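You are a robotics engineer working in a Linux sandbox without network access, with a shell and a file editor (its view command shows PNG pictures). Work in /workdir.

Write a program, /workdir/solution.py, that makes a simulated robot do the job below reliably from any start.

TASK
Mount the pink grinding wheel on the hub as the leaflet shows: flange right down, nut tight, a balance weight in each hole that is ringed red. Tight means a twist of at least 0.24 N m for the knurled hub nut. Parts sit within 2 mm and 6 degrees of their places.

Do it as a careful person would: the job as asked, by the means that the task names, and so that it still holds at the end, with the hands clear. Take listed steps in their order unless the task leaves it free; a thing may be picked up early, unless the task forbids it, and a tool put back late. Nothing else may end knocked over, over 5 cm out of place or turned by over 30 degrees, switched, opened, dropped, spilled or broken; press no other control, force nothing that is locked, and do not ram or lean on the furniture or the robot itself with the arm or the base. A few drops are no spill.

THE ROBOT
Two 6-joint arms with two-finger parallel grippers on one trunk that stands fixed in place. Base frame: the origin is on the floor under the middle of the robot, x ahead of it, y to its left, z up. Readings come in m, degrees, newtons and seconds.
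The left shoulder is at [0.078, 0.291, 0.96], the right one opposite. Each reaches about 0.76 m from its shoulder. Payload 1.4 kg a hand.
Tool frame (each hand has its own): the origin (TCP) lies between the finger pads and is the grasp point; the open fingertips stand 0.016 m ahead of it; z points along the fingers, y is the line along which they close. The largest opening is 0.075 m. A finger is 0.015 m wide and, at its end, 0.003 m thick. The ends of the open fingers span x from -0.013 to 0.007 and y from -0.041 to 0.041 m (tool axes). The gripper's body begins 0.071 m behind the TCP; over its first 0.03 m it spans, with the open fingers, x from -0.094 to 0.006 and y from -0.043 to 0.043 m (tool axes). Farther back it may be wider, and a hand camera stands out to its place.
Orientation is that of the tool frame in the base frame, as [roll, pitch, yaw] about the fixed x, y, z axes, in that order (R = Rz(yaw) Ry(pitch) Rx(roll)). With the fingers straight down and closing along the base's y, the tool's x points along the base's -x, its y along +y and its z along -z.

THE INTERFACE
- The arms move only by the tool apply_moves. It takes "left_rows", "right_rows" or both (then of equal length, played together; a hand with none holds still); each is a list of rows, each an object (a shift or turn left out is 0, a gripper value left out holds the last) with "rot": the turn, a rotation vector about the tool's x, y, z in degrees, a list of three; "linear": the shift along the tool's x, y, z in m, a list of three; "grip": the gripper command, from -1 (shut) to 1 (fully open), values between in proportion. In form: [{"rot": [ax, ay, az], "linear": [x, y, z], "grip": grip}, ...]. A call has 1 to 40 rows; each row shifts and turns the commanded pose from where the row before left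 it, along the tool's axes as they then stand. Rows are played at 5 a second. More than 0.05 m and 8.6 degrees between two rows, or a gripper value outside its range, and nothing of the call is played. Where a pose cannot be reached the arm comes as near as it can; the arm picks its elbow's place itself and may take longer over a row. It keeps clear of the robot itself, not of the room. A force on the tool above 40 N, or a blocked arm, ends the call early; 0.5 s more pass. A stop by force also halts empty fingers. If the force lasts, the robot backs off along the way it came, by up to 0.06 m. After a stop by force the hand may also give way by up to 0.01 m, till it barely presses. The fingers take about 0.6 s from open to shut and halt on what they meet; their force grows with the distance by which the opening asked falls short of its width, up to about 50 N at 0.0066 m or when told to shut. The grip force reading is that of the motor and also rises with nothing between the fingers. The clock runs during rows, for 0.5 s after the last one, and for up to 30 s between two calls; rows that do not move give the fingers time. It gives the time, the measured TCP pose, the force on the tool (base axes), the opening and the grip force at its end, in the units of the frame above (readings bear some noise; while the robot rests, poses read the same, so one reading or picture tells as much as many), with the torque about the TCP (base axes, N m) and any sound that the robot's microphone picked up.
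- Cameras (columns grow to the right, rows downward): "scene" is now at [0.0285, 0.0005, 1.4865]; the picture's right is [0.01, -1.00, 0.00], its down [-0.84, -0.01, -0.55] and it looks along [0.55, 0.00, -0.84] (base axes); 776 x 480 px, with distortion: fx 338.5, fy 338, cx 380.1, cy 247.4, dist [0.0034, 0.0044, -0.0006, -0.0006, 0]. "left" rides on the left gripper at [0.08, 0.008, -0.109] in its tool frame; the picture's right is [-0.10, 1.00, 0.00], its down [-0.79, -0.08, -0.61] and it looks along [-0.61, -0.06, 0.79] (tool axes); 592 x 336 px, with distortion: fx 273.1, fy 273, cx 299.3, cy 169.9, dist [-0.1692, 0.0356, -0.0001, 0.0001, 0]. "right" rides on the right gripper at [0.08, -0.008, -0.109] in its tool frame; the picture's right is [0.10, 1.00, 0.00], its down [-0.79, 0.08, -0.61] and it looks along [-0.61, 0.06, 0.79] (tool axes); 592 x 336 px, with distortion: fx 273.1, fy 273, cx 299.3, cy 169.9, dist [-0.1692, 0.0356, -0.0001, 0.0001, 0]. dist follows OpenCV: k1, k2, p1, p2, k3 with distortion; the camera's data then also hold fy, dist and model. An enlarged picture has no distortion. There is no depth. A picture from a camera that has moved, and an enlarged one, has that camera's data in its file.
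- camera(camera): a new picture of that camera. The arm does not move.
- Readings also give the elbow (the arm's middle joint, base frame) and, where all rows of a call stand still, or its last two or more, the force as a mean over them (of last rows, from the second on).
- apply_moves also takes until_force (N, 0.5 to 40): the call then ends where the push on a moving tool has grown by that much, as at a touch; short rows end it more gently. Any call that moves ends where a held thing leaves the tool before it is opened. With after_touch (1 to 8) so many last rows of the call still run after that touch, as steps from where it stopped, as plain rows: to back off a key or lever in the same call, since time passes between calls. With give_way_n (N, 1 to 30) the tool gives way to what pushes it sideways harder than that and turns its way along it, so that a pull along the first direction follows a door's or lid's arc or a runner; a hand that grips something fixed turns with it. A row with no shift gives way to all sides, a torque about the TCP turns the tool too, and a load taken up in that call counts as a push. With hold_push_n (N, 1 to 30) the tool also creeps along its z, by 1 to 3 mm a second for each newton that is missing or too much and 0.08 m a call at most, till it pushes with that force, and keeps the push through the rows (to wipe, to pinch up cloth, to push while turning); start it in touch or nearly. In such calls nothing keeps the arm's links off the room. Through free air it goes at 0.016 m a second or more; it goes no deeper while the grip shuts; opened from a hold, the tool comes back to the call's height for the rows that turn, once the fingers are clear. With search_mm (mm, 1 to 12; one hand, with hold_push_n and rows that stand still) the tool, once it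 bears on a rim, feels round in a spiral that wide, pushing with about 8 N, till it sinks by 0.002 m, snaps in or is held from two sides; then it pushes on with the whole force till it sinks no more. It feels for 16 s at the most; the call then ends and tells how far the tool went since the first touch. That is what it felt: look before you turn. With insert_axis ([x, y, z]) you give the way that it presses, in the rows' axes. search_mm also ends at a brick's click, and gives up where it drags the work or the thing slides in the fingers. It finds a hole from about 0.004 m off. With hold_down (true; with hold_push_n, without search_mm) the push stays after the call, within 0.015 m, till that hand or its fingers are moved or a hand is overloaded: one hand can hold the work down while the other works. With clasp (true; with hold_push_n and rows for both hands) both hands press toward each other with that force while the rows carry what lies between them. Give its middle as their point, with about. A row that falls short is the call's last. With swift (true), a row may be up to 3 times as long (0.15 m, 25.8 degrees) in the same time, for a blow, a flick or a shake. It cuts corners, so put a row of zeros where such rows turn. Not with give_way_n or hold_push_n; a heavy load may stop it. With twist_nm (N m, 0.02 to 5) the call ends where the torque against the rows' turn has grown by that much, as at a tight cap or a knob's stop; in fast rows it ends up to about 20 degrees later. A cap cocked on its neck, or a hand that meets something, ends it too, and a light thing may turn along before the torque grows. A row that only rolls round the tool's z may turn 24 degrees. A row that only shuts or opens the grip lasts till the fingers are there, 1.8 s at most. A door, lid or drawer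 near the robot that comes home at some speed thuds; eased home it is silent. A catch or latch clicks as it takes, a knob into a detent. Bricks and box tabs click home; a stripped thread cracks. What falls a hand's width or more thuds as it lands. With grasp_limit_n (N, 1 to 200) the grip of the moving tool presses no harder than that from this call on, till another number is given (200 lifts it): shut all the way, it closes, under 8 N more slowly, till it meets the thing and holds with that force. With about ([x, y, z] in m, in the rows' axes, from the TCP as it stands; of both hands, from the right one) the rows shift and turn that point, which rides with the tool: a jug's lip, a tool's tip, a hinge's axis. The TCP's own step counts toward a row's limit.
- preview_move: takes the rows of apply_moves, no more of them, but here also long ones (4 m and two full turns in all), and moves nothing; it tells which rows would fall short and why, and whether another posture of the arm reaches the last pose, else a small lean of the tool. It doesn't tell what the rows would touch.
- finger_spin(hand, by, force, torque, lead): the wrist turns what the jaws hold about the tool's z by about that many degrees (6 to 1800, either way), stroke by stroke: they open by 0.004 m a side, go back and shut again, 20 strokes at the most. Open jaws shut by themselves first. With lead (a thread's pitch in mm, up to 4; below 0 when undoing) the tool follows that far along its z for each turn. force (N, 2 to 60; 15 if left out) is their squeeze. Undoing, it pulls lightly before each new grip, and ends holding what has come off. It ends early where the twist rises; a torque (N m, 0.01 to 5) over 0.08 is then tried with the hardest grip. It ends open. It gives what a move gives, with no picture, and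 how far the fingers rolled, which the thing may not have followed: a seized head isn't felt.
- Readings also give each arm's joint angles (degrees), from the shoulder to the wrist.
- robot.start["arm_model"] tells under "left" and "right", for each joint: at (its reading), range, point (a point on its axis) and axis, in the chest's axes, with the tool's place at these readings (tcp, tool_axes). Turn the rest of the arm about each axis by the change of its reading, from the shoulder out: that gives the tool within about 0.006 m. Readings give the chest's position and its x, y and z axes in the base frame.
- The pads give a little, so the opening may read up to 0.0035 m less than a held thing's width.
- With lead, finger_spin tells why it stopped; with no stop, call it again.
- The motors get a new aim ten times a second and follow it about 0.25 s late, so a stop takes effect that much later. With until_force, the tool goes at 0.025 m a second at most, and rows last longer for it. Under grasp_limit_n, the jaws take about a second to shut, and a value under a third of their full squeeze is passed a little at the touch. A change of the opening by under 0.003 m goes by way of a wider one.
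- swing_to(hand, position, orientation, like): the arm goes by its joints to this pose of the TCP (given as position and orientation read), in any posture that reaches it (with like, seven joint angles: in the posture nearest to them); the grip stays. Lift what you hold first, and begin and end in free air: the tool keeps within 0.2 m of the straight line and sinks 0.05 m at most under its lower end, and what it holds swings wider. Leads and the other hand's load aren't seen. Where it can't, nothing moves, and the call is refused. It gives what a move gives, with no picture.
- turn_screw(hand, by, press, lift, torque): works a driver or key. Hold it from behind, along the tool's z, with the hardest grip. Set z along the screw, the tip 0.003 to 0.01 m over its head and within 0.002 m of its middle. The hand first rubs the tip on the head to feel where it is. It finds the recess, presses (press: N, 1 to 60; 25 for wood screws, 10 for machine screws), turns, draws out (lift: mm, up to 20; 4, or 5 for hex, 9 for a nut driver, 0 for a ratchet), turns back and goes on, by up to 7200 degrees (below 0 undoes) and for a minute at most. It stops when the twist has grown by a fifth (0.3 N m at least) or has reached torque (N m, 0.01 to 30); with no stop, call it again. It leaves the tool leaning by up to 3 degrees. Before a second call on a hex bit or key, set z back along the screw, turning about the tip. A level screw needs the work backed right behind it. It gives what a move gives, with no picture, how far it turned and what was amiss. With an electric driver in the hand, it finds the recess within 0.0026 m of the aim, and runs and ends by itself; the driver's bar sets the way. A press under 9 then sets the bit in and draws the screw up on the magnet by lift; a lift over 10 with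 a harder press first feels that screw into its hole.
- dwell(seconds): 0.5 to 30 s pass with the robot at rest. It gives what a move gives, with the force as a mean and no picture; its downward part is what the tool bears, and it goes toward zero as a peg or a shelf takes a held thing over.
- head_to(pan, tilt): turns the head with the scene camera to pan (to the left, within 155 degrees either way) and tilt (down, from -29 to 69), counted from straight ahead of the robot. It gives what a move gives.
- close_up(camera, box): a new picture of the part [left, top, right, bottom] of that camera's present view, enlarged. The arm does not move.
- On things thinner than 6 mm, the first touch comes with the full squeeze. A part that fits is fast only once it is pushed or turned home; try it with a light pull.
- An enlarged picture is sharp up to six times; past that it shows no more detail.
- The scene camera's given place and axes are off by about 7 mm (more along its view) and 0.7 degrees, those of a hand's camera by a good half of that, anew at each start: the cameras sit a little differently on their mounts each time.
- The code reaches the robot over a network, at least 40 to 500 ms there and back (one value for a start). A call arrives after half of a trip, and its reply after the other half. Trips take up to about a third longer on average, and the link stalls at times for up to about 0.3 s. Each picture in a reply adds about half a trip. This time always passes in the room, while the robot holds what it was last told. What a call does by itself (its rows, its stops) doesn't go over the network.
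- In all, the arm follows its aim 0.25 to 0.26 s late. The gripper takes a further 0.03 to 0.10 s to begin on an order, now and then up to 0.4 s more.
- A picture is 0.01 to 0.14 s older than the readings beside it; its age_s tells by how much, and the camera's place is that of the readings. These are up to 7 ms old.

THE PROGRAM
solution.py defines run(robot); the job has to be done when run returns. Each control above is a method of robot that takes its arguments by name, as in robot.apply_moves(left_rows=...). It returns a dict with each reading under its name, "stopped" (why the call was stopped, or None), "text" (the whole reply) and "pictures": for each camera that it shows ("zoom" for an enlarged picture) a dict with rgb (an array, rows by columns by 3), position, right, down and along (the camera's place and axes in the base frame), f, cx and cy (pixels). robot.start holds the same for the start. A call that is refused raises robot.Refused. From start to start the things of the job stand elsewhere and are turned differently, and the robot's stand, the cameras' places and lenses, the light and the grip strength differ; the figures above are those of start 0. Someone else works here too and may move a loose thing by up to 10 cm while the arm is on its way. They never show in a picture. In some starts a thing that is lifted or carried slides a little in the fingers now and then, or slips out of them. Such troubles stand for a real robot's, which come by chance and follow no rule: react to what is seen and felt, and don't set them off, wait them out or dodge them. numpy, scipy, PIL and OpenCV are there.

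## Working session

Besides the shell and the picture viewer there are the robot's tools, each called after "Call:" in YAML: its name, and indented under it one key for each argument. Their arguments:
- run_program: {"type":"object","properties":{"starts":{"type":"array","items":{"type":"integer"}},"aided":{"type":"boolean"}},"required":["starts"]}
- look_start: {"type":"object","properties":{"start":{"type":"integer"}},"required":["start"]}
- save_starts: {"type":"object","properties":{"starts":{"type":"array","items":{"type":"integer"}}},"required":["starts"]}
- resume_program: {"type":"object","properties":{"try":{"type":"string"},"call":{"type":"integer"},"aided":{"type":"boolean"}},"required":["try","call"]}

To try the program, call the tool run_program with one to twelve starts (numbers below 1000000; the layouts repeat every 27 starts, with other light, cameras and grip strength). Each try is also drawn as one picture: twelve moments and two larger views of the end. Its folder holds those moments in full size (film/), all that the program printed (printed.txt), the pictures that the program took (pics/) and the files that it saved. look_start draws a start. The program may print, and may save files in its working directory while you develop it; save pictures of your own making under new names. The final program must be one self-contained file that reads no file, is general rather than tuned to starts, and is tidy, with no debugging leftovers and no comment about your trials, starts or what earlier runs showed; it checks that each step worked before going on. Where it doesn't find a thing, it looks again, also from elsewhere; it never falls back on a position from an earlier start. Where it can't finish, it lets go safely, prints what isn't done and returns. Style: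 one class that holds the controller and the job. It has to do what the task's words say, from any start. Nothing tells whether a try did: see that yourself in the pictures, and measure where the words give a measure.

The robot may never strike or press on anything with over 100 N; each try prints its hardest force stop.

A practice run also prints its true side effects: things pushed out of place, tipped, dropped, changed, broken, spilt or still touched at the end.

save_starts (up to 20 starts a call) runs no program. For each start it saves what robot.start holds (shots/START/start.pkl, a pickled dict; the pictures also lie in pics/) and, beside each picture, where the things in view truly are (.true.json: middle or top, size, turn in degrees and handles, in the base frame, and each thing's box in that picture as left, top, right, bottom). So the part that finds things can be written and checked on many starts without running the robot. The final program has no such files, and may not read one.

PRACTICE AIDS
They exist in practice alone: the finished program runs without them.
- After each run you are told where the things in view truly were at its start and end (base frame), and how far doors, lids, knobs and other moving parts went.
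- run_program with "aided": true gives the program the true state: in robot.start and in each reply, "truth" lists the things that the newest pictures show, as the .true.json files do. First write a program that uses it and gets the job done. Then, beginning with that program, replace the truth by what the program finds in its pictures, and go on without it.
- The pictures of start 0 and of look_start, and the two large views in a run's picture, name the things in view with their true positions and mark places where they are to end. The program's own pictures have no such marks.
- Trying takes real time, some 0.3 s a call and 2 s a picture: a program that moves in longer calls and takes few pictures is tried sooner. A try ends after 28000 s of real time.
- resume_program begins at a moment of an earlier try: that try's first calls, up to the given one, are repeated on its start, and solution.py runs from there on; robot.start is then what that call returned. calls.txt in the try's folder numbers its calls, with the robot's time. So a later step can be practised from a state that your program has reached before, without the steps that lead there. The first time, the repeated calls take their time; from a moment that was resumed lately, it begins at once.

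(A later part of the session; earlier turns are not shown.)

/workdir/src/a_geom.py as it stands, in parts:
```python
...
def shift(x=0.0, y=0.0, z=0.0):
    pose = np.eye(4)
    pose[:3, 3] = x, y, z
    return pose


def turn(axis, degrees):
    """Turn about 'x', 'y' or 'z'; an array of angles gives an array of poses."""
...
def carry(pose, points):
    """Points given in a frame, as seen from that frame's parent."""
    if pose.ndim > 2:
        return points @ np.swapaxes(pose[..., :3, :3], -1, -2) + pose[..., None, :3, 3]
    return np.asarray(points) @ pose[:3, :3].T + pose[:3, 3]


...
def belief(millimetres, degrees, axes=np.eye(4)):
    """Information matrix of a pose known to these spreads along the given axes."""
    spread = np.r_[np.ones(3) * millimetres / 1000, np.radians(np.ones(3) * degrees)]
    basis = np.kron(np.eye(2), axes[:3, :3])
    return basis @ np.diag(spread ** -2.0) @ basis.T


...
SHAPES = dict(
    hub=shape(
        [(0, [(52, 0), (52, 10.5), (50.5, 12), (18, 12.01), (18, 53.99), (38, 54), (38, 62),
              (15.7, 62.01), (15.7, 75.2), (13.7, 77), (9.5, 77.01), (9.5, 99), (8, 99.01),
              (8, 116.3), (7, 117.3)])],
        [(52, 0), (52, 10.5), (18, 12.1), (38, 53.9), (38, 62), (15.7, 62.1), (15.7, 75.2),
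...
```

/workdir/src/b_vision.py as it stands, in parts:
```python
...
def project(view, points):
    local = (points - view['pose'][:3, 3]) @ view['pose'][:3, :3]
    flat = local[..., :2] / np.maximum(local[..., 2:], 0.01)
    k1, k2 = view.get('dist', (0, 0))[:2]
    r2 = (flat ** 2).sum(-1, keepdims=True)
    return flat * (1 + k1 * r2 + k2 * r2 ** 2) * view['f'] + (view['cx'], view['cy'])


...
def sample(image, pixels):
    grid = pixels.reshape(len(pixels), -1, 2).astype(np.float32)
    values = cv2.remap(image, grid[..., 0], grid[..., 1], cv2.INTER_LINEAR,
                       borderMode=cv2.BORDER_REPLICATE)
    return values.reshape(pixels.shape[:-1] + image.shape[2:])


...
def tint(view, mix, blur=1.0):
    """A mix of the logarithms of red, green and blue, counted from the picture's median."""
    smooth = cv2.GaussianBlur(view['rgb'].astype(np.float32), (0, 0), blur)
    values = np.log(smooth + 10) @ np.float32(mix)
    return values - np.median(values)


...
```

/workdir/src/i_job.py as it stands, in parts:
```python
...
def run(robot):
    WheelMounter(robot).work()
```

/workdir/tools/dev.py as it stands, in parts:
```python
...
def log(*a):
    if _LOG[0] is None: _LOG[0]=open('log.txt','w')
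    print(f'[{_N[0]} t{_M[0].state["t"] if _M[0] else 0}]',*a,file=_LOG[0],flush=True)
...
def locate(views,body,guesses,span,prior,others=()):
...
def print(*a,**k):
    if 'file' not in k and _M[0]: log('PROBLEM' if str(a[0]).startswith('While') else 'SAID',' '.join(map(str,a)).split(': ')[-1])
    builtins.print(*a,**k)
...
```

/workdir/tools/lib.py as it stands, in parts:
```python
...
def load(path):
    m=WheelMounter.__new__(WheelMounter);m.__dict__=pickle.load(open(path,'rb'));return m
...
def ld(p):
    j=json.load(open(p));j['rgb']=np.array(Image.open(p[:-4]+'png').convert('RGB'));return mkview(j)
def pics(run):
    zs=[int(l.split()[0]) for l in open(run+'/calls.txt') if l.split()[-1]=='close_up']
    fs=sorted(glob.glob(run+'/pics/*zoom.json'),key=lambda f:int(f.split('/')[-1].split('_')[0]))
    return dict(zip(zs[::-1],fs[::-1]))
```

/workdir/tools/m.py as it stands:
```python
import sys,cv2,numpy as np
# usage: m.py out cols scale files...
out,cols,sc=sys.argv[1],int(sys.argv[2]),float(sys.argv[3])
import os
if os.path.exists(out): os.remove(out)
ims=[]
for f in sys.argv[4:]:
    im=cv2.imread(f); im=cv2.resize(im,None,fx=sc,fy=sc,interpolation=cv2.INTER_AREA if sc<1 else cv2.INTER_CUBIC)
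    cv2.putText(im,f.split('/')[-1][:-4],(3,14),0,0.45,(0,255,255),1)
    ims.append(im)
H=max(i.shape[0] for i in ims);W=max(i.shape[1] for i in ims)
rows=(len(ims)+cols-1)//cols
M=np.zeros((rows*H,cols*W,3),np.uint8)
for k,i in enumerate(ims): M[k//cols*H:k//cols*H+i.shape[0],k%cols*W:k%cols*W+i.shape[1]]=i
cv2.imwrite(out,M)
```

```bash
cd /workdir; sed -n 40,99p src/h_nut.py; cat src/a_geom.py
```

```text
        if stopped and 'torque' not in stopped:
            raise RuntimeError(f'the {arm.name} arm was {stopped}')
        return IDLE_TWIST + limit if stopped else self.state[arm.name + '_moment'][2]

    def run_down(self, arm, grips):
        """Turns the nut till it is tight; gives its twist, and how much that leapt at the end."""
        idle, twist, most = [IDLE_TWIST], 0, 0
        while self.turned < 360 * MOST_TURNS:
            poses, binds = self.regrip(arm, grips), twist > BINDING
            steps = [[moved(a, gap(a, b) * share)] for a, b in zip(poses, poses[1:])
                     for share in (0.5, 1)]
            for part in steps if binds else [poses[1:]]:
                torque = self.twist_to(arm, part, 1.5 * (TWIST if binds else BINDING))
                twist, most = torque - np.median(idle), max(most, twist)
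                if twist > TWIST:
                    break
            self.ungrip(arm)
            if twist > TWIST:
                return twist, twist - most
            if twist < BINDING:
                idle.append(torque)
        self.turned = 0
        raise RuntimeError('the nut does not get tight')

    def run_up(self, arm, grips):
        """Turns the nut back off its thread and a little more, so that it catches afresh."""
        self.turned += FRESH_START
        while self.turned + LEAD_IN > 4:
            poses = self.regrip(arm, grips[::-1])
            self.twist_to(arm, poses[1:round((self.turned + LEAD_IN) / 7.5) + 1], 3 * TWIST)
            self.ungrip(arm)

    def screw(self):
        """Tightens the nut. If it only binds, and doesn't stop dead on its seat, starts it anew."""
        arm, grips = self.longest_stroke()
        self.grip(arm, OPENINGS['nut'])
        self.travel(arm, self.joints_for(arm, self.poses['nut'] @ grips[0] @ shift(z=-0.035)))
        self.take_bearings(arm, 0.02)
        arm.engaged = True
        self.straight(arm, self.poses['nut'] @ grips[0])
        twist, leap = self.run_down(arm, grips)
        for _ in range(MOST_RESTARTS):
            if leap < DEAD_STOP:
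                self.run_up(arm, grips)
                twist, leap = self.run_down(arm, grips)
        ending = 'bound softly' if leap < DEAD_STOP else 'stopped dead'
        print(f'The nut {ending} and took a twist of {twist:.2f} N m.')
        self.follow_nut(arm)
        self.tight = (self.poses['nut'] - self.seat('nut'))[2, 3] < 0.0015
        self.back_out(arm)

    def follow_nut(self, arm):
        """Looks how far down its thread the nut has come."""
        self.take_bearings(arm, 0.006)
        body, guess = self.shapes['nut'], self.seat('nut')
        guess[2, 3] = self.poses['nut'][2, 3]
        view = self.zoom_on(arm, body, guess, 0.006)
        pose, matched, _ = locate([view], body, [guess], 0.004, belief((0.05, 0.05, 4), 0.3))
        if matched > MATCHED:
            self.poses['nut'] = pose
"""Mounts the grinding wheel, flange, nut and balance weights on the hub.

Parts are located by fitting their outlines to enlarged pictures. The scene camera
gives the common frame; each look with a hand camera tells how far that arm truly is
from its readings. Lengths are in metres, except in the shape tables (millimetres).
"""
from contextlib import suppress
from types import SimpleNamespace

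import cv2
import numpy as np
from numpy.linalg import inv, norm
from scipy.optimize import least_squares
from scipy.spatial import ConvexHull
from scipy.spatial.transform import Rotation


# ---------------------------------------------------------------- frames

def shift(x=0.0, y=0.0, z=0.0):
    pose = np.eye(4)
    pose[:3, 3] = x, y, z
    return pose


def turn(axis, degrees):
    """Turn about 'x', 'y' or 'z'; an array of angles gives an array of poses."""
    angle = np.radians(degrees)
    i, j = {'x': (1, 2), 'y': (2, 0), 'z': (0, 1)}[axis]
    pose = np.tile(np.eye(4), np.shape(angle) + (1, 1))
    pose[..., i, i] = pose[..., j, j] = np.cos(angle)
    pose[..., j, i], pose[..., i, j] = np.sin(angle), -np.sin(angle)
    return pose


def carry(pose, points):
    """Points given in a frame, as seen from that frame's parent."""
    if pose.ndim > 2:
        return points @ np.swapaxes(pose[..., :3, :3], -1, -2) + pose[..., None, :3, 3]
    return np.asarray(points) @ pose[:3, :3].T + pose[:3, 3]


def gap(start, end):
    """Shift and rotation vector (parent axes) that take one pose to another."""
    rotation = Rotation.from_matrix(end[:3, :3] @ start[:3, :3].T)
    return np.r_[end[:3, 3] - start[:3, 3], rotation.as_rotvec()]


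def moved(pose, step):
    """The pose after a shift and a turn about its own origin, as given by gap."""
    result = shift(*(pose[:3, 3] + step[:3]))
    result[:3, :3] = Rotation.from_rotvec(step[3:]).as_matrix() @ pose[:3, :3]
    return result


def tilt(pose):
    return np.degrees(np.arccos(np.clip(pose[2, 2], -1, 1)))


def heading(pose):
    return np.degrees(np.arctan2(pose[1, 0] - pose[0, 1], pose[0, 0] + pose[1, 1]))


def upright(pose):
    return shift(*pose[:3, 3]) @ turn('z', heading(pose))


def belief(millimetres, degrees, axes=np.eye(4)):
    """Information matrix of a pose known to these spreads along the given axes."""
    spread = np.r_[np.ones(3) * millimetres / 1000, np.radians(np.ones(3) * degrees)]
    basis = np.kron(np.eye(2), axes[:3, :3])
    return basis @ np.diag(spread ** -2.0) @ basis.T


# ---------------------------------------------------------------- shapes
# solids: (bore radius, [(radius, z), ...]) bodies of revolution
# rings:  (radius, z, x, y) circular edges
# sides:  (radius, z from, z to) cylinder walls, seen as two straight edges
# lines:  straight edges through the listed corners
# mark:   (x, z, degrees between the places where it may be) the red mark that shows the flat

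def shape(solids=(), rings=(), sides=(), lines=(), mark=None):
    return dict(solids=list(solids), rings=[(*ring, 0, 0)[:4] for ring in rings],
                sides=list(sides), lines=list(lines), mark=mark)


def stacked(lower, upper, height):
    return shape(
        lower['solids'] + [(bore, [(r, z + height) for r, z in profile])
                           for bore, profile in upper['solids']],
        lower['rings'] + [(r, z + height, x, y) for r, z, x, y in upper['rings']],
        lower['sides'] + [(r, a + height, b + height) for r, a, b in upper['sides']])


FLANGE_HOLES = [(30.5 * np.cos(a), 30.5 * np.sin(a)) for a in np.radians(range(0, 360, 45))]
SHAPES = dict(
    hub=shape(
        [(0, [(52, 0), (52, 10.5), (50.5, 12), (18, 12.01), (18, 53.99), (38, 54), (38, 62),
              (15.7, 62.01), (15.7, 75.2), (13.7, 77), (9.5, 77.01), (9.5, 99), (8, 99.01),
              (8, 116.3), (7, 117.3)])],
        [(52, 0), (52, 10.5), (18, 12.1), (38, 53.9), (38, 62), (15.7, 62.1), (15.7, 75.2),
         (7, 117.3), (4, 12.4, 40, 0)],
        [(52, 0, 10), (18, 12, 54), (38, 54, 62), (15.7, 62, 75), (8, 100, 116)],
        mark=(42, 12.4, 2)),
    wheel=shape(
        [(17, [(62.5, -8), (62.5, 8)])],
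        [(r, side * z) for r, z in ((62.5, 8.01), (40.1, 8.05), (17.1, 8.05)) for side in (-1, 1)],
        [(62.5, -8, 8)]),
    flange=shape(
        [(10.3, [(38, 0.6), (38, 9.4), (37.4, 10), (16.5, 10.01), (16.5, 21.4), (15.9, 22)])],
        [(11.5, -0.05), (38, 0.6), (38, 9.45), (16.5, 10.4), (15.9, 22.05)]
        + [(3.4, 10.1, x, y) for x, y in FLANGE_HOLES],
        [(38, 0.6, 9.4), (16.5, 10.4, 21.4)],
        mark=(13, 22, 45)),
    nut=shape(
        [(8.4, [(11.6, 0), (11.6, 4.99), (14.9, 5), (15.7, 5.7), (15.7, 15.1), (14.9, 16)])],
        [(8.56, -0.05), (11.7, 0.5), (15.8, 5.7), (15.8, 15.1), (15, 16.05), (8.56, 16.05)],
        [(15.9, 5.7, 15.1)]),
    weight=shape(
        [(0, [(2.45, 0), (2.45, 6.99), (5.5, 7), (6, 7.65), (6, 21.9), (5, 22.9)])],
        [(2.5, 0.55), (6, 7.65), (6, 21.9), (5, 22.93)],
        [(2.5, 0.5, 7), (6, 7.6, 22)]),
)
BOSS = shape(SHAPES['flange']['solids'], [(15.9, 22.05)], [(16.5, 10.4, 21.4)])
FINGER_SLANT = [(-9.4, 14), (-17.8, 5), (-24.5, -5), (-34, -20), (-44.3, -35)]    # x, z
FINGER_BACK = [(3.2, 14), (5.1, 4), (6.6, -6), (13.7, -25), (24.2, -50)]    # thickness, z
FINGER_END = 16.5


def finger_shape(opening):
    lines, half = [], opening * 500
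    for side in (-1, 1):
        lines += [[(x, side * half, z) for x, z in FINGER_SLANT],
                  [(4, side * (half + t), z) for t, z in FINGER_BACK],
                  [(4, side * (half + t), FINGER_END) for t in (0.3, 1.1, 2)]]
    return shape(lines=lines)
```

```bash
cd /workdir; cat src/b_vision.py; cat tools/e_nut.py; ls data/cp
```

```text
# ---------------------------------------------------------------- pictures
# A view is a picture's dict with 'pose' (right, down, along, position) added.

RED, BLUE, YELLOW = (1, -2, 1), (-1, 0, 1), (-1, 3, -2)    # see tint
STEEL, WOOD = (-1, 0, 2), (-1, 3.5, -2)


def as_view(picture, frame=np.eye(4)):
    pose = np.eye(4)
    pose[:3] = np.transpose([picture[key] for key in ('right', 'down', 'along', 'position')])
    return dict(picture, pose=inv(frame) @ pose)


def project(view, points):
    local = (points - view['pose'][:3, 3]) @ view['pose'][:3, :3]
    flat = local[..., :2] / np.maximum(local[..., 2:], 0.01)
    k1, k2 = view.get('dist', (0, 0))[:2]
    r2 = (flat ** 2).sum(-1, keepdims=True)
    return flat * (1 + k1 * r2 + k2 * r2 ** 2) * view['f'] + (view['cx'], view['cy'])


def on_level(view, pixels, height):
    """Where the rays through pixels of an undistorted view meet a level plane."""
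    flat = (np.asarray(pixels, float) - (view['cx'], view['cy'])) / view['f']
    rays = np.concatenate([flat, np.ones_like(flat[..., :1])], -1) @ view['pose'][:3, :3].T
    return view['pose'][:3, 3] + rays * (height - view['pose'][2, 3]) / rays[..., 2:]


def sample(image, pixels):
    grid = pixels.reshape(len(pixels), -1, 2).astype(np.float32)
    values = cv2.remap(image, grid[..., 0], grid[..., 1], cv2.INTER_LINEAR,
                       borderMode=cv2.BORDER_REPLICATE)
    return values.reshape(pixels.shape[:-1] + image.shape[2:])


def visible(view, points, bodies):
    """Which points neither the fingers nor any (shape, pose) of bodies hide."""
    rays = view['pose'][:3, 3] - points
    rays /= norm(rays, axis=1, keepdims=True)
    probes = points[:, None] + rays[:, None] * np.geomspace(0.0005, 0.13, 44)[:, None]
    hidden = np.zeros(len(points), bool)
    for body, pose in bodies:
        local = carry(inv(pose), probes) * 1000
        radius = np.hypot(local[..., 0], local[..., 1])
        for bore, profile in body['solids']:
            outer, heights = np.transpose(profile)
            inside = radius < np.interp(local[..., 2], heights, outer, 0, 0) - 0.03
            hidden |= (inside & (radius >= bore)).any(1)
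    if 'fingers' in view:
        hidden |= sample(view['fingers'], project(view, points)) > 0
    return ~hidden


def outline(view, body, pose, others=()):
    """Points on a shape's visible edges, their pixels and the edges' normals there."""
    eye = carry(inv(pose), view['pose'][:3, 3]) * 1000
    density = view['f'] / norm(eye) / 5
    points, tangents, lines = [], [], list(body['lines'])
    for r, z, x, y in body['rings']:
        a = np.linspace(0, 2 * np.pi, int(np.clip(2 * np.pi * r * density, 10, 140)), False)
        points.append(np.c_[x + r * np.cos(a), y + r * np.sin(a), z + 0 * a])
        tangents.append(np.c_[-np.sin(a), np.cos(a), 0 * a])
    for r, low, high in body['sides']:
        for side in (-1, 1):
            a = np.arctan2(eye[1], eye[0]) + side * np.arccos(r / max(r, norm(eye[:2])))
            lines.append([(r * np.cos(a), r * np.sin(a), z) for z in (low, high)])
    for corners in map(np.array, lines):
        for a, b in zip(corners, corners[1:]):
            count = int(np.clip(norm(b - a) * density, 2, 30))
            points.append(np.linspace(a, b, count + 2)[1:-1])
            tangents.append(np.tile((b - a) / norm(b - a), (count, 1)))
    points = carry(pose, np.vstack(points) / 1000)
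    shown = visible(view, points, [(body, pose), *others])
    points, tangents = points[shown], np.vstack(tangents)[shown] @ pose[:3, :3].T
    pixels = project(view, points)
    normals = (project(view, points + 1e-5 * tangents) - pixels)[:, ::-1] * (1, -1)
    return points, pixels, normals / (norm(normals, axis=1, keepdims=True) + 1e-12)


def toned(rgb):
    return cv2.GaussianBlur(16 * np.sqrt(rgb.astype(np.float32) + 8), (0, 0), 0.7)


def edge_offsets(view, pixels, normals, reach):
    """Distance along each normal to the likeliest edge, and that edge's weight."""
    if 'toned' not in view:
        view['toned'] = toned(view['rgb'])
    steps = np.arange(-reach - 1, reach + 1.1, 0.5)
    across = pixels[:, None] + normals[:, None] * steps[:, None]
    along = (normals[:, ::-1] * (1, -1))[:, None]
    colour = sum(sample(view['toned'], across + along * d) for d in (-2, 0, 2)) / 3
    slope = norm(colour[:, 2:] - colour[:, :-2], axis=2)
    before, here, after, steps = slope[:, :-2], slope[:, 1:-1], slope[:, 2:], steps[2:-2]
    peaks = (here > before) & (here >= after) & (here > 2.5)
    best = (peaks * np.sqrt(here) * np.exp(-(steps / reach) ** 2)).argmax(1)
    at = np.arange(len(pixels)), best
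    fine = 0.25 * (before - after)[at] / np.minimum((before + after - 2 * here)[at], -1e-6)
    return np.where(peaks[at], steps[best] + fine, 0), peaks[at] * np.minimum(here[at] / 10, 1)


def edge_equations(view, body, pose, others, reach):
    points, pixels, normals = outline(view, body, pose, others)
    height, width = view['rgb'].shape[:2]
    inside = ((pixels > 2) & (pixels < (width - 3, height - 3))).all(1)
    points, pixels, normals = points[inside], pixels[inside], normals[inside]
    if not len(points):
        return np.zeros((0, 6)), np.zeros(0), np.zeros(0)
    pull = np.stack([((project(view, points + step) - pixels) * normals).sum(1) * 1e6
                     for step in np.eye(3) * 1e-6], 1)
    return (np.c_[pull, np.cross(points - pose[:3, 3], pull)],
            *edge_offsets(view, pixels, normals, reach))


def refine(views, body, pose, expected, prior, others=(), reaches=(9, 7, 5, 4, 3, 2.5, 2.5)):
    """Fits a shape to the edges near it: pose, share of matched edge, information."""
    for reach in reaches:
        parts = [edge_equations(view, body, pose, others, reach) for view in views]
        rows, offsets, weights = map(np.concatenate, zip(*parts))
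        step = np.zeros(6)
        for spread in reach * np.array([0.5, 0.5, 0.25, 0.25, 0.25]):
            trust = weights / (1 + ((offsets - rows @ step) / spread) ** 2) ** 2 / spread
            information = rows.T @ (rows * trust[:, None])
            step = np.linalg.solve(information + prior,
                                   rows.T @ (trust * offsets) + prior @ gap(pose, expected))
        pose = moved(pose, step)
    matched = np.sqrt(weights) @ (np.abs(offsets - rows @ step) < 0.9)
    return pose, matched / (len(weights) + 10), information


def edge_maps(view):
    """At half size, how clearly an edge faces each of twelve directions."""
    if 'edges' not in view:
        image = toned(cv2.resize(view['rgb'], None, fx=0.5, fy=0.5, interpolation=cv2.INTER_AREA))
        dx, dy = cv2.Sobel(image, -1, 1, 0) / 8, cv2.Sobel(image, -1, 0, 1) / 8
        power = (dx ** 2 + dy ** 2).sum(2) + 1e-6
        shares = [((dx * np.cos(a) + dy * np.sin(a)) ** 2).sum(2) / power
                  for a in np.arange(12, dtype=np.float32) * np.float32(np.pi / 12)]
        view['edges'] = [cv2.GaussianBlur(share ** 4 * power / (power + 12), (0, 0), 1)
                         for share in shares]
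    return view['edges']


def slide(view, body, pose, span, others=()):
    """Best matches of a shape shifted across and along the view by up to span."""
    eye, axes = view['pose'][:3, 3], view['pose'][:3, :3]
    depth = (pose[:3, 3] - eye) @ axes[:, 2]
    half = int(np.clip(span * view['f'] / depth / 2, 2, 110))
    maps = [np.pad(edges, half, constant_values=0.15) for edges in edge_maps(view)]
    size, found = np.array(view['edges'][0].shape[::-1]), []
    count = min(int(span / depth / 0.03), 4)
    for scale in 1 + 0.03 * np.arange(-count, count + 1):
        scaled = shift(*(pose[:3, 3] - eye) * (scale - 1)) @ pose
        points, pixels, normals = outline(view, body, scaled, others)
        cells = np.round(pixels / 2 - 0.25).astype(int)
        inside = ((cells >= 0) & (cells < size)).all(1)
        if inside.sum() < 8:
            continue
        bins = np.round(np.arctan2(normals[:, 1], normals[:, 0]) / np.pi * 12).astype(int) % 12
        score = sum(maps[k][v:v + 2 * half + 1, u:u + 2 * half + 1]
                    for (u, v), k in zip(cells[inside], bins[inside])) / inside.sum()
        v, u = np.unravel_index(score.argmax(), score.shape)
        metres = 2 * (points[inside].mean(0) - eye) @ axes[:, 2] / view['f']
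        found.append((score.max(), shift(*axes[:, :2] @ (u - half, v - half) * metres) @ scaled))
    return found


def locate(views, body, guesses, span, prior, others=()):
    """Searches around each guess, then refines the best matches; as refine."""
    found = [(score, pose, guess) for guess in guesses
             for score, pose in slide(views[0], body, guess, span, others)]
    found = sorted(found, key=lambda match: -match[0])[:3] or [(0, guesses[0], guesses[0])]
    return max((refine(views, body, pose, guess, prior, others) for _, pose, guess in found),
               key=lambda fit: fit[1])


def tint(view, mix, blur=1.0):
    """A mix of the logarithms of red, green and blue, counted from the picture's median."""
    smooth = cv2.GaussianBlur(view['rgb'].astype(np.float32), (0, 0), blur)
    values = np.log(smooth + 10) @ np.float32(mix)
    return values - np.median(values)


def patch(view, pixels):
    """Mask of the convex patch around pixels."""
    mask = np.zeros(view['rgb'].shape[:2], np.uint8)
    cv2.fillConvexPoly(mask, cv2.convexHull(np.int32(pixels)), 1)
    return cv2.dilate(mask, np.ones((7, 7), np.uint8)) > 0


def spots(values, size, count):
    """Pixels of the strongest blobs of about that radius."""
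    blob, around = [cv2.GaussianBlur(values, (0, 0), size * share) for share in (0.5, 1.5)]
    score = blob - around
    for _ in range(count):
        _, strength, _, pixel = cv2.minMaxLoc(score)
        if strength > 0.04:
            yield pixel
        cv2.circle(score, pixel, int(2 * size), 0, -1)


def regions(mask, least):
    """Outlines of a mask's regions that are wider than least (holes filled), largest first."""
    def outlines(image):
        return cv2.findContours(image, cv2.RETR_EXTERNAL, cv2.CHAIN_APPROX_NONE)[0]

    filled = cv2.fillPoly(np.uint8(mask), outlines(np.uint8(mask)), 1)
    wide = cv2.morphologyEx(filled, cv2.MORPH_OPEN, np.ones((least, least)))
    return [line[:, 0] for line in sorted(outlines(wide), key=cv2.contourArea, reverse=True)]


def redness(view, pose, points):
    """Mean redness over each group of points, given in millimetres in a part's frame."""
    return sample(tint(view, RED), project(view, carry(pose, np.array(points) / 1000))).mean(-1)


def face_mark(view, body, pose, degrees=None):
    """The pose turned about its axis so that the shape's red mark lies on the one seen."""
    x, z, pitch = body['mark']
    spins = turn('z', np.arange(0, 360, degrees or pitch))
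    marks = carry(spins, [(x + d, 0, z) for d in (-1, 0, 1)])
    return pose @ spins[redness(view, pose, marks).argmax()]


def boss_shows(view, pose, others):
    """Whether the top of the flange's boss, which bears its mark, is in plain view."""
    ray = (view['pose'] - pose)[:3, 3]
    edge = carry(pose @ turn('z', np.arange(0, 360, 30)), [(0.017, 0, 0.022)])[:, 0]
    return ray @ pose[:3, 2] > 0.5 * norm(ray) and visible(view, edge, others).all()


def mere_lines(view, pose, others):
    """Whether what looks like the flange seen edge on lacks the boss."""
    ray = (view['pose'] - pose)[:3, 3]
    _, matched, _ = refine([view], BOSS, pose, pose, belief(0.1, 0.1), others, [3])
    return abs(ray @ pose[:3, 2]) < 0.2 * norm(ray) and matched < 0.45

def nut_lab(robot,s,call):
    m=restore(robot,f'/workdir/data/cp/n{s}.pkl',call);m.note(robot.start)
    arm,grips=m.longest_stroke()
    p=[p for p in map(json.loads,open(f'/workdir/data/cp/n{s}.jsonl')) if p['n']<=call and p['arm']==arm.name][-1]
    arm.command=np.array(p['cmds'][-1]);arm.bias=np.array(p['bias']);arm.friction=np.array(p['lag'])
    m.poses['nut']=m.seat('nut');m.take_bearings(arm,.02);m.take_bearings(arm,.006)
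    N=m.seat('nut');g0=inv(N)@m.tool(arm)
    at=lambda a:N@turn('z',-np.asarray(a,float))@g0
    def yaw():
        t=m.robot.camera(camera=arm.name).get('truth') or []
        t=t['things'] if isinstance(t,dict) else t
        return '/'.join('%.0f'%x['yaw'] for n in('nut','flange') for x in t if x['name'].endswith(n))
    def say(tag): builtins.print(tag,'%.2f'%m.state[arm.name+'_moment'][2],'@'+yaw(),'(%.0f)'%-heading(m.tool(arm)@inv(at(0))),end='; ')
    return m,arm,at,say
n202.jsonl
n202.pkl
n207.jsonl
n207.pkl
s0_cal.pkl
s110_103.pkl
s115_221.pkl
s118_147.pkl
s12_154.pkl
s12_56.pkl
s137_108.pkl
s137_131.pkl
s137_157.pkl
s137_190.pkl
s137_225.pkl
s137_258.pkl
s137_287.pkl
s137_331.pkl
s137_360.pkl
s196_197.pkl
s196_211.pkl
s196_225.pkl
s210_268.pkl
s210_913.pkl
s216_265.pkl
s26_160.pkl
s29_1138.pkl
s29_564.pkl
s30_114.pkl
s31_89.pkl
s3_56.pkl
s3_held.pkl
s4_flange.pkl
s4_heldnut.pkl
s4_heldw.pkl
s4_k9.pkl
s4_placednut.pkl
s4_s.pkl
s4_tight.pkl
s51_798.pkl
s51_920.pkl
s53_1036.pkl
s53_1127.pkl
s53_1137.pkl
s53_13.pkl
s55_69.pkl
s69_126.pkl
s69_56.pkl
s82_554.pkl
s82_722.pkl
s85_519.pkl
s87_487.pkl
s89_153.pkl
s9_cal.pkl
```

```bash
cd /workdir; cat tools/lib.py; ls runs/091_start216 | grep -i nut | head -40; ls runs/091_start216/pics | wc -l; grep -n "PROBLEM\|PICK\|SURVEY" runs/091_start216/log.txt | head -30; ls /tmp/*.py | head -30
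```

```text
import glob,pickle,sys
exec(''.join(open(f).read() for f in sorted(glob.glob('/workdir/src/*.py'))))
np.set_printoptions(precision=2,suppress=True,linewidth=170)
def mkview(p,frame=np.eye(4)):
    v=dict(p);T=np.eye(4);T[:3]=np.c_[p['right'],p['down'],p['along'],p['position']];v['pose']=frame@T;return v
def overlay(view,items,sc=2):
    im=cv2.resize(view['rgb'][...,::-1],None,fx=sc,fy=sc,interpolation=cv2.INTER_CUBIC)
    for body,pose,others,col in items:
        for u,v in outline(view,body,pose,others)[1]:
            if abs(u)<1e4 and abs(v)<1e4: cv2.circle(im,(int((u+.5)*sc),int((v+.5)*sc)),1,col,-1)
    return im
def load(path):
    m=WheelMounter.__new__(WheelMounter);m.__dict__=pickle.load(open(path,'rb'));return m
import re,json
from PIL import Image
def ld(p):
    j=json.load(open(p));j['rgb']=np.array(Image.open(p[:-4]+'png').convert('RGB'));return mkview(j)
def pics(run):
    zs=[int(l.split()[0]) for l in open(run+'/calls.txt') if l.split()[-1]=='close_up']
    fs=sorted(glob.glob(run+'/pics/*zoom.json'),key=lambda f:int(f.split('/')[-1].split('_')[0]))
    return dict(zip(zs[::-1],fs[::-1]))
cp0240_nut.pkl
cp0265_nut.pkl
cp0352_nut.pkl
cp0396_nut.pkl
cp0440_nut.pkl
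cp0484_nut.pkl
cp0528_nut.pkl
cp0572_nut.pkl
cp0616_nut.pkl
fit0013_nut.jpg
fit0108_nut.jpg
fit0141_nut.jpg
fit0168_nut.jpg
fit0238_nut.jpg
fit0243_nut.jpg
fit0246_nut.jpg
fit0248_nut.jpg
fit0250_nut.jpg
fit0262_nut.jpg
fit0263_nut.jpg
fit0268_nut.jpg
fit0271_nut.jpg
fit0273_nut.jpg
fit0275_nut.jpg
fit0277_nut.jpg
fit0279_nut.jpg
fit0281_nut.jpg
fit0283_nut.jpg
fit0285_nut.jpg
fit0287_nut.jpg
fit0289_nut.jpg
fit0291_nut.jpg
fit0293_nut.jpg
fit0295_nut.jpg
fit0297_nut.jpg
fit0299_nut.jpg
fit0301_nut.jpg
fit0303_nut.jpg
fit0305_nut.jpg
fit0307_nut.jpg
844
1:[0 t0.0] SURVEY []
39:[35 t66.2] PICK ['left', 'wheel', 'wheel', 0.02]
105:[99 t168.0] SURVEY []
115:[110 t179.7] PICK ['right', 'flange', 'flange', 0.015]
140:[132 t248.2] SURVEY []
150:[143 t258.4] PICK ['left', 'flange', 'flange', 0.02]
169:[157 t296.8] PROBLEM the flange slipped out of the fingers.
172:[159 t301.2] SURVEY []
182:[170 t311.2] PICK ['left', 'flange', 'flange', 0.025]
256:[229 t426.4] SURVEY []
265:[240 t436.4] PICK ['left', 'nut', 'nut', 0.015]
279:[252 t466.9] PROBLEM the nut slipped out of the fingers.
282:[254 t471.2] SURVEY []
293:[265 t481.0] PICK ['left', 'nut', 'nut', 0.02]
375:[337 t615.5] SURVEY []
413:[382 t682.0] PROBLEM the nut is nowhere to be seen.
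414:[382 t682.0] SURVEY []
451:[426 t742.0] PROBLEM the nut is nowhere to be seen.
452:[426 t742.0] SURVEY []
489:[470 t802.2] PROBLEM the nut is nowhere to be seen.
490:[470 t802.2] SURVEY []
528:[514 t863.4] PROBLEM the nut is nowhere to be seen.
529:[514 t863.4] SURVEY []
566:[558 t925.0] PROBLEM the nut is nowhere to be seen.
567:[558 t925.0] SURVEY []
604:[602 t986.3] PROBLEM the nut is nowhere to be seen.
605:[602 t986.3] SURVEY []
643:[647 t1048.1] PROBLEM the nut is nowhere to be seen.
644:[647 t1048.1] SURVEY []
/tmp/a.py
/tmp/b.py
/tmp/b2.py
/tmp/c.py
/tmp/c1.py
/tmp/core.py
/tmp/e.py
/tmp/e2.py
/tmp/ed1.py
/tmp/ed2.py
/tmp/ed3.py
/tmp/ed4.py
/tmp/ed5.py
/tmp/edit.py
/tmp/f2.py
/tmp/h1.py
/tmp/h2.py
/tmp/l.py
/tmp/p.py
/tmp/p1.py
/tmp/p2.py
/tmp/p3.py
/tmp/p4.py
/tmp/p5.py
/tmp/q.py
/tmp/t.py
/tmp/t1.py
/tmp/t2.py
/tmp/t3.py
/tmp/t4.py
```

```bash
cd /workdir; cat > /tmp/a.py <<'E'
exec(open('tools/lib.py').read())
r='runs/091_start216';P=pics(r)
fs=[P[n][:-4]+'png' for n in (238,243,246,263,268,271)]
import subprocess;subprocess.run(['python3','tools/m.py','/tmp/m.png','3','0.8']+fs)
print([Image.open(f).size for f in fs])
E
python3 /tmp/a.py; ls -t /tmp/*.py | head -5; for d in runs/08[2-9]* runs/09*; do echo -n "$(ls $d/pics 2>/dev/null| wc -l)/$(ls $d/*.pkl 2>/dev/null | wc -l) "; done
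```

```text
[(776, 481), (592, 335), (592, 335), (776, 481), (592, 335), (592, 335)]
/tmp/a.py
/tmp/t.py
/tmp/p.py
/tmp/e.py
/tmp/ed5.py
476/6 502/6 676/6 678/6 532/7 504/7 522/6 994/7 524/9 814/7 516/6 574/8 134/1 170/2 146/1 150/1 158/2 182/2 192/1 190/2 618/8 544/7 520/8 652/7 574/8 590/9 578/6 652/7 576/7 610/7 676/9 586/8 678/11 636/8 634/9 540/7 508/6 506/7 526/6 500/6 534/8 592/6 502/7 498/7 504/6 638/6 486/6 398/4 590/5 662/8 468/5 620/4 70/0 122/0 1026/6 846/5 946/5 842/5 360/11 306/4 724/5 958/6 824/6 912/0 1714/12 656/7 1100/8 608/7 572/8 560/6 844/13 622/8 984/9 512/7 870/6 644/8 
```

View /tmp/m.png

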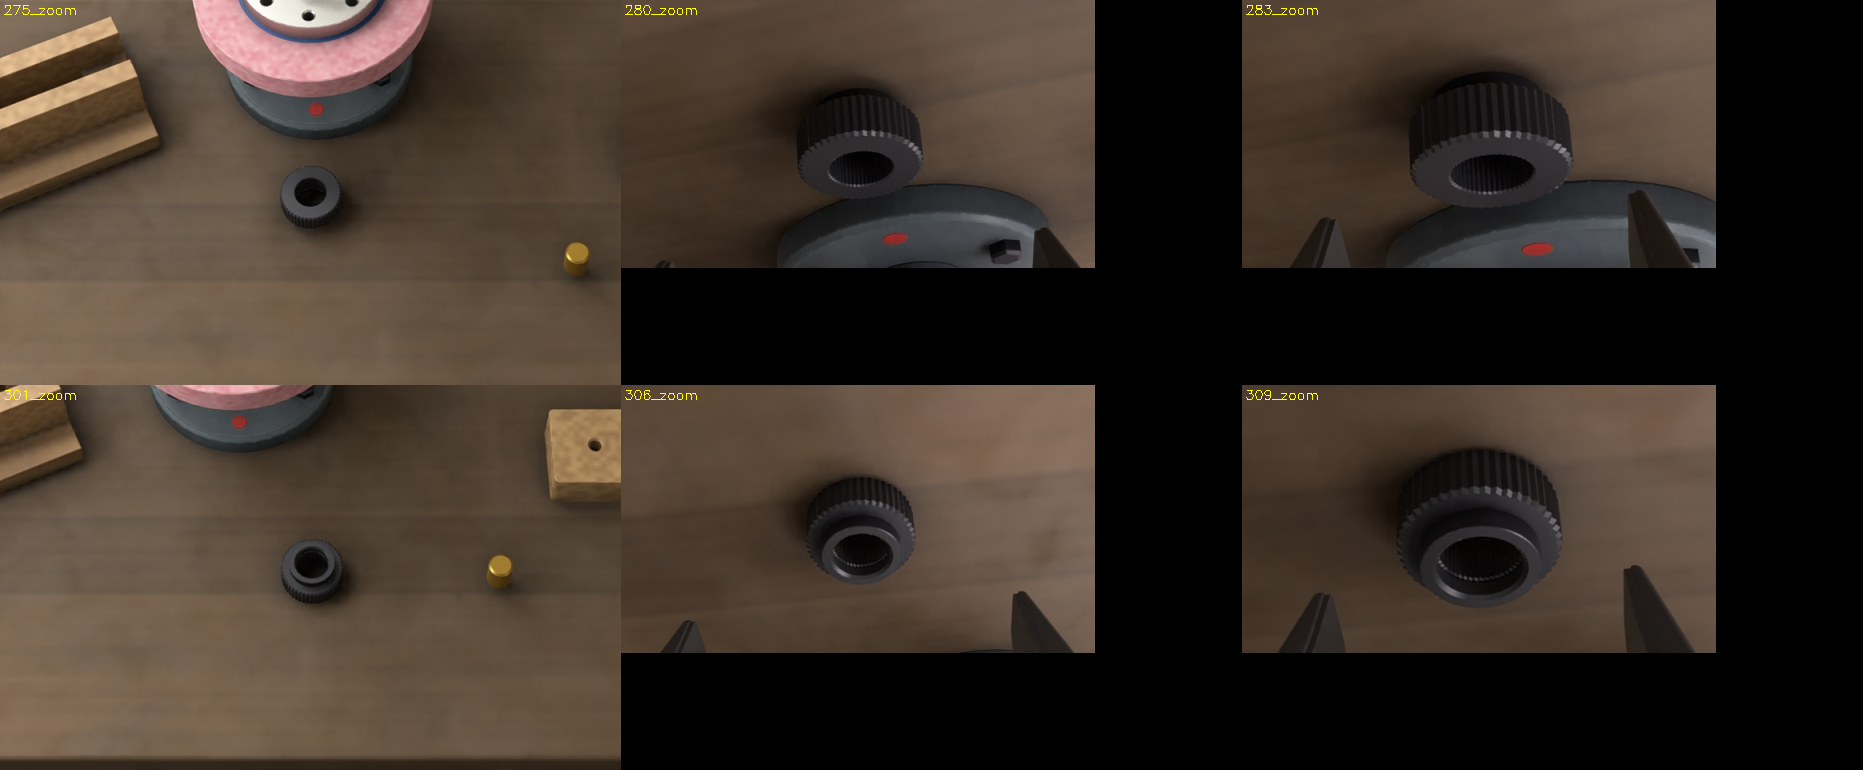

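```bash
cd /workdir; cat > /tmp/a.py <<'E'
exec(open('tools/lib.py').read())
import os
data=[]
for r in sorted(glob.glob('runs/08[2-9]*')+glob.glob('runs/09*')):
    if not os.path.exists(r+'/log.txt'): continue
    try: P=pics(r)
    except Exception as e: continue
    L=open(r+'/log.txt').read().split('\n')
    if any('RESUMED' in l for l in L[:3]): continue
    seen=[]
    for l in L:
        m=re.match(r'\[(\d+) t.*fit nut q (\S+) .* at \[(.*?)\]',l)
        if not m: continue
        n=int(m.group(1));at=np.array(m.group(3).split(),float)/1000
        if n not in P or float(m.group(2))<.45 or at[2]>.78: continue
        j=json.load(open(P[n]))
        if j['position'][2]<1.3: continue
        if any(norm(at-s)<.004 for s in seen): continue
        seen.append(at);data.append((r,n,P[n],at))
pickle.dump(data,open('/tmp/nuts.pkl','wb'));print(len(data))
E
python3 /tmp/a.py
cat > /tmp/b.py <<'E'
exec(open('tools/lib.py').read())
data=pickle.load(open('/tmp/nuts.pkl','rb'))
N=SHAPES['nut'];FL=shift(z=.016)@turn('x',180)
prior=belief((30,30,4),(1.5,1.5,30))
spins=turn('z',np.arange(0,360,12))
for r,n,f,at in data:
    v=ld(f);G=shift(*at)
    p,q,_=locate([v],N,[G],.015,prior)
    p2,q2,_=locate([v],N,[G@FL],.015,prior)
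    p3,q3,_=locate([v],N,G@spins@shift(-.009,0,.0157)@turn('y',90),.015,prior)
    face=carry(p@turn('z',np.arange(0,360,15)),np.array([(x,0,16) for x in (10,11,12,13)])/1000)
    t=sample(tint(v,(1/3,)*3),project(v,face))
    print(r[5:],n,'%.2f %.2f %.2f'%(q,q2,q3),'rough %.3f %.3f'%(np.ptp(t,axis=1).mean(),np.median(np.ptp(t,axis=1))))
E
time python3 /tmp/b.py | sort -k7 -n
```

```text
86
083_start131 13 0.65 0.42 0.32 rough 0.003 0.003
091_start211 13 0.71 0.49 0.38 rough 0.005 0.004
082_start184 13 0.68 0.54 0.41 rough 0.006 0.006
086_start208 13 0.73 0.55 0.31 rough 0.006 0.005
084_start193 270 0.76 0.47 0.31 rough 0.007 0.007
091_start219 12 0.75 0.41 0.41 rough 0.007 0.007
082_start183 13 0.62 0.47 0.38 rough 0.008 0.007
082_start185 13 0.77 0.44 0.39 rough 0.008 0.007
083_start138 12 0.64 0.45 0.38 rough 0.008 0.007
083_start185 13 0.79 0.46 0.39 rough 0.008 0.007
084_start186 12 0.68 0.45 0.34 rough 0.008 0.008
084_start192 12 0.71 0.46 0.34 rough 0.008 0.008
084_start194 13 0.61 0.43 0.36 rough 0.008 0.007
084_start196 13 0.80 0.45 0.41 rough 0.008 0.007
086_start198 13 0.76 0.48 0.34 rough 0.008 0.009
082_start177 13 0.69 0.47 0.32 rough 0.009 0.009
083_start181 13 0.64 0.52 0.32 rough 0.009 0.009
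084_start187 13 0.71 0.55 0.37 rough 0.009 0.009
084_start193 13 0.76 0.48 0.29 rough 0.009 0.007
084_start195 13 0.62 0.44 0.30 rough 0.009 0.009
084_start197 13 0.65 0.47 0.38 rough 0.009 0.008
085_start199 13 0.71 0.47 0.34 rough 0.009 0.008
086_start199 13 0.71 0.46 0.37 rough 0.009 0.008
089_start187 13 0.72 0.54 0.36 rough 0.009 0.008
089_start196 13 0.79 0.51 0.43 rough 0.009 0.009
089_start204 13 0.69 0.45 0.33 rough 0.009 0.009
091_start217 12 0.70 0.46 0.43 rough 0.009 0.008
082_start175 12 0.83 0.48 0.32 rough 0.010 0.009
082_start179 13 0.62 0.51 0.33 rough 0.010 0.010
083_start125 13 0.65 0.53 0.36 rough 0.010 0.009
083_start177 13 0.67 0.44 0.34 rough 0.010 0.010
084_start188 12 0.74 0.49 0.38 rough 0.010 0.009
085_start198 12 0.76 0.57 0.35 rough 0.010 0.010
085_start204 13 0.72 0.46 0.35 rough 0.010 0.010
085_start208 13 0.72 0.52 0.34 rough 0.010 0.008
086_start195 13 0.62 0.45 0.30 rough 0.010 0.009
086_start203 12 0.79 0.58 0.37 rough 0.010 0.010
089_start196 195 0.71 0.48 0.40 rough 0.010 0.008
091_start210 13 0.60 0.47 0.33 rough 0.010 0.010
091_start213 12 0.61 0.50 0.36 rough 0.010 0.008
091_start216 13 0.68 0.47 0.39 rough 0.010 0.008
091_start220 13 0.72 0.50 0.30 rough 0.010 0.010
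091_start221 13 0.70 0.49 0.38 rough 0.010 0.008
082_start180 13 0.67 0.49 0.36 rough 0.011 0.011
082_start181 13 0.64 0.52 0.31 rough 0.011 0.011
083_start168 13 0.75 0.49 0.34 rough 0.011 0.012
084_start190 12 0.74 0.44 0.34 rough 0.011 0.010
084_start191 13 0.73 0.45 0.36 rough 0.011 0.010
085_start202 12 0.84 0.46 0.35 rough 0.011 0.010
085_start207 13 0.71 0.51 0.28 rough 0.011 0.010
085_start209 13 0.77 0.44 0.34 rough 0.011 0.011
086_start202 12 0.84 0.43 0.34 rough 0.011 0.010
089_start186 12 0.67 0.43 0.35 rough 0.011 0.012
089_start187 207 0.74 0.58 0.36 rough 0.011 0.009
089_start190 12 0.76 0.48 0.34 rough 0.011 0.010
091_start214 12 0.65 0.52 0.33 rough 0.011 0.009
091_start214 215 0.63 0.57 0.36 rough 0.011 0.010
091_start214 242 0.67 0.67 0.51 rough 0.011 0.012
091_start215 12 0.57 0.46 0.30 rough 0.011 0.010
091_start221 236 0.64 0.49 0.33 rough 0.011 0.009
082_start176 13 0.73 0.43 0.37 rough 0.012 0.012
082_start182 13 0.78 0.50 0.35 rough 0.012 0.013
084_start189 13 0.80 0.53 0.39 rough 0.012 0.012
085_start200 13 0.68 0.55 0.37 rough 0.012 0.012
085_start203 12 0.78 0.50 0.37 rough 0.012 0.013
085_start206 13 0.65 0.52 0.33 rough 0.012 0.013
086_start206 13 0.64 0.51 0.32 rough 0.012 0.012
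086_start207 13 0.68 0.41 0.30 rough 0.012 0.011
089_start194 13 0.58 0.44 0.32 rough 0.012 0.009
089_start206 13 0.65 0.52 0.33 rough 0.012 0.013
091_start218 13 0.77 0.48 0.37 rough 0.012 0.010
082_start178 13 0.77 0.51 0.34 rough 0.013 0.014
089_start205 13 0.76 0.48 0.35 rough 0.013 0.012
084_start194 104 0.64 0.50 0.26 rough 0.014 0.012
085_start200 104 0.71 0.53 0.38 rough 0.014 0.014
082_start174 13 0.67 0.42 0.33 rough 0.015 0.011
085_start201 13 0.63 0.46 0.28 rough 0.015 0.012
085_start205 13 0.67 0.45 0.30 rough 0.015 0.016
089_start201 13 0.63 0.46 0.28 rough 0.015 0.012
083_start120 13 0.76 0.46 0.31 rough 0.016 0.011
083_start177 145 0.65 0.39 0.30 rough 0.016 0.016
091_start216 141 0.64 0.50 0.35 rough 0.017 0.016
091_start221 101 0.62 0.46 0.34 rough 0.017 0.014
091_start212 13 0.82 0.50 0.32 rough 0.020 0.019
089_start196 223 0.56 0.40 0.39 rough 0.060 0.020
091_start216 263 0.64 0.69 0.45 rough 0.582 0.602
real	0m15.286s
user	0m14.696s
sys	0m0.569s
```

```bash
cd /workdir; cat > /tmp/c.py <<'E'
exec(open('tools/lib.py').read())
import os
N=SHAPES['nut'];FL=shift(z=.016)@turn('x',180)
prior=belief((30,30,4),(1.5,1.5,30))
spins=turn('z',np.arange(0,360,12))
for r in sorted(glob.glob('runs/08[2-9]*')+glob.glob('runs/09*')):
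    if not os.path.exists(r+'/log.txt'): continue
    try: P=pics(r)
    except Exception as e: continue
    L=open(r+'/log.txt').read().split('\n')
    if any('RESUMED' in l for l in L[:3]): continue
    seen=[]
    for l in L:
        m=re.match(r'\[(\d+) t.*fit nut q (\S+) .* at \[(.*?)\]',l)
        if not m: continue
        n=int(m.group(1));at=np.array(m.group(3).split(),float)/1000
        if n not in P or float(m.group(2))>=.45 or at[2]>.78: continue
        j=json.load(open(P[n]))
        if j['position'][2]<1.3: continue
        if any(norm(at-s)<.01 for s in seen): continue
        seen.append(at)
        v=ld(P[n]);G=shift(*at)
        p,q,_=locate([v],N,[G],.015,prior)
        p2,q2,_=locate([v],N,[G@FL],.015,prior)
        p3,q3,_=locate([v],N,G@spins@shift(-.009,0,.0157)@turn('y',90),.015,prior)
        print(r[5:],n,at,'%.2f %.2f %.2f'%(q,q2,q3))
E
time python3 /tmp/c.py
```

```text
091_start210 1498 [ 0.77 -0.26  0.74] 0.06 0.06 0.13
091_start210 1499 [ 0.27 -0.1   0.75] 0.17 0.14 0.48
091_start210 1500 [ 0.26 -0.16  0.74] 0.09 0.08 0.24
091_start210 1501 [ 0.43 -0.23  0.74] 0.10 0.13 0.46
091_start210 1502 [ 0.34 -0.23  0.74] 0.04 0.04 0.11
091_start210 1506 [0.76 0.02 0.74] 0.18 0.18 0.25
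091_start210 1507 [ 0.76 -0.06  0.74] 0.22 0.15 0.23
091_start210 1508 [0.6  0.68 0.74] 0.22 0.25 0.23
091_start210 1509 [0.61 0.74 0.74] 0.16 0.23 0.25
091_start210 1510 [ 0.27 -0.04  0.74] 0.11 0.09 0.14
091_start210 1520 [ 0.49 -0.02  0.74] 0.28 0.21 0.36
091_start210 1521 [ 0.54 -0.19  0.74] 0.09 0.09 0.20
091_start210 1524 [0.79 0.25 0.74] 0.31 0.33 0.34
091_start210 1541 [ 0.27 -0.07  0.74] 0.12 0.08 0.20
091_start210 1560 [ 0.49 -0.03  0.74] 0.21 0.25 0.24
091_start210 1583 [ 0.37 -0.23  0.74] 0.09 0.09 0.33
091_start210 1663 [0.51 0.32 0.74] 0.15 0.14 0.18
091_start216 346 [ 0.82 -0.32  0.74] 0.06 0.06 0.14
091_start216 347 [0.64 0.59 0.74] 0.29 0.27 0.30
091_start216 348 [ 0.27 -0.13  0.74] 0.10 0.18 0.45
091_start216 349 [0.48 0.13 0.74] 0.11 0.12 0.38
091_start216 350 [ 0.44 -0.28  0.74] 0.12 0.12 0.48
091_start216 354 [0.58 0.83 0.74] 0.25 0.23 0.30
091_start216 356 [0.6  0.83 0.74] 0.22 0.26 0.25
091_start216 357 [ 0.74 -0.05  0.74] 0.19 0.14 0.22
091_start216 358 [0.59 0.62 0.74] 0.25 0.23 0.27
091_start216 371 [ 0.51 -0.19  0.74] 0.12 0.08 0.16
091_start216 372 [ 0.38 -0.1   0.74] 0.11 0.11 0.16
091_start216 374 [ 0.27 -0.17  0.74] 0.10 0.10 0.45
091_start216 375 [ 0.75 -0.16  0.74] 0.21 0.21 0.59
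091_start216 392 [0.48 0.14 0.74] 0.19 0.19 0.38
091_start216 394 [0.5  0.2  0.74] 0.17 0.13 0.17
091_start216 619 [0.57 0.84 0.74] 0.20 0.25 0.31
real	0m5.491s
user	0m5.437s
sys	0m0.156s
```

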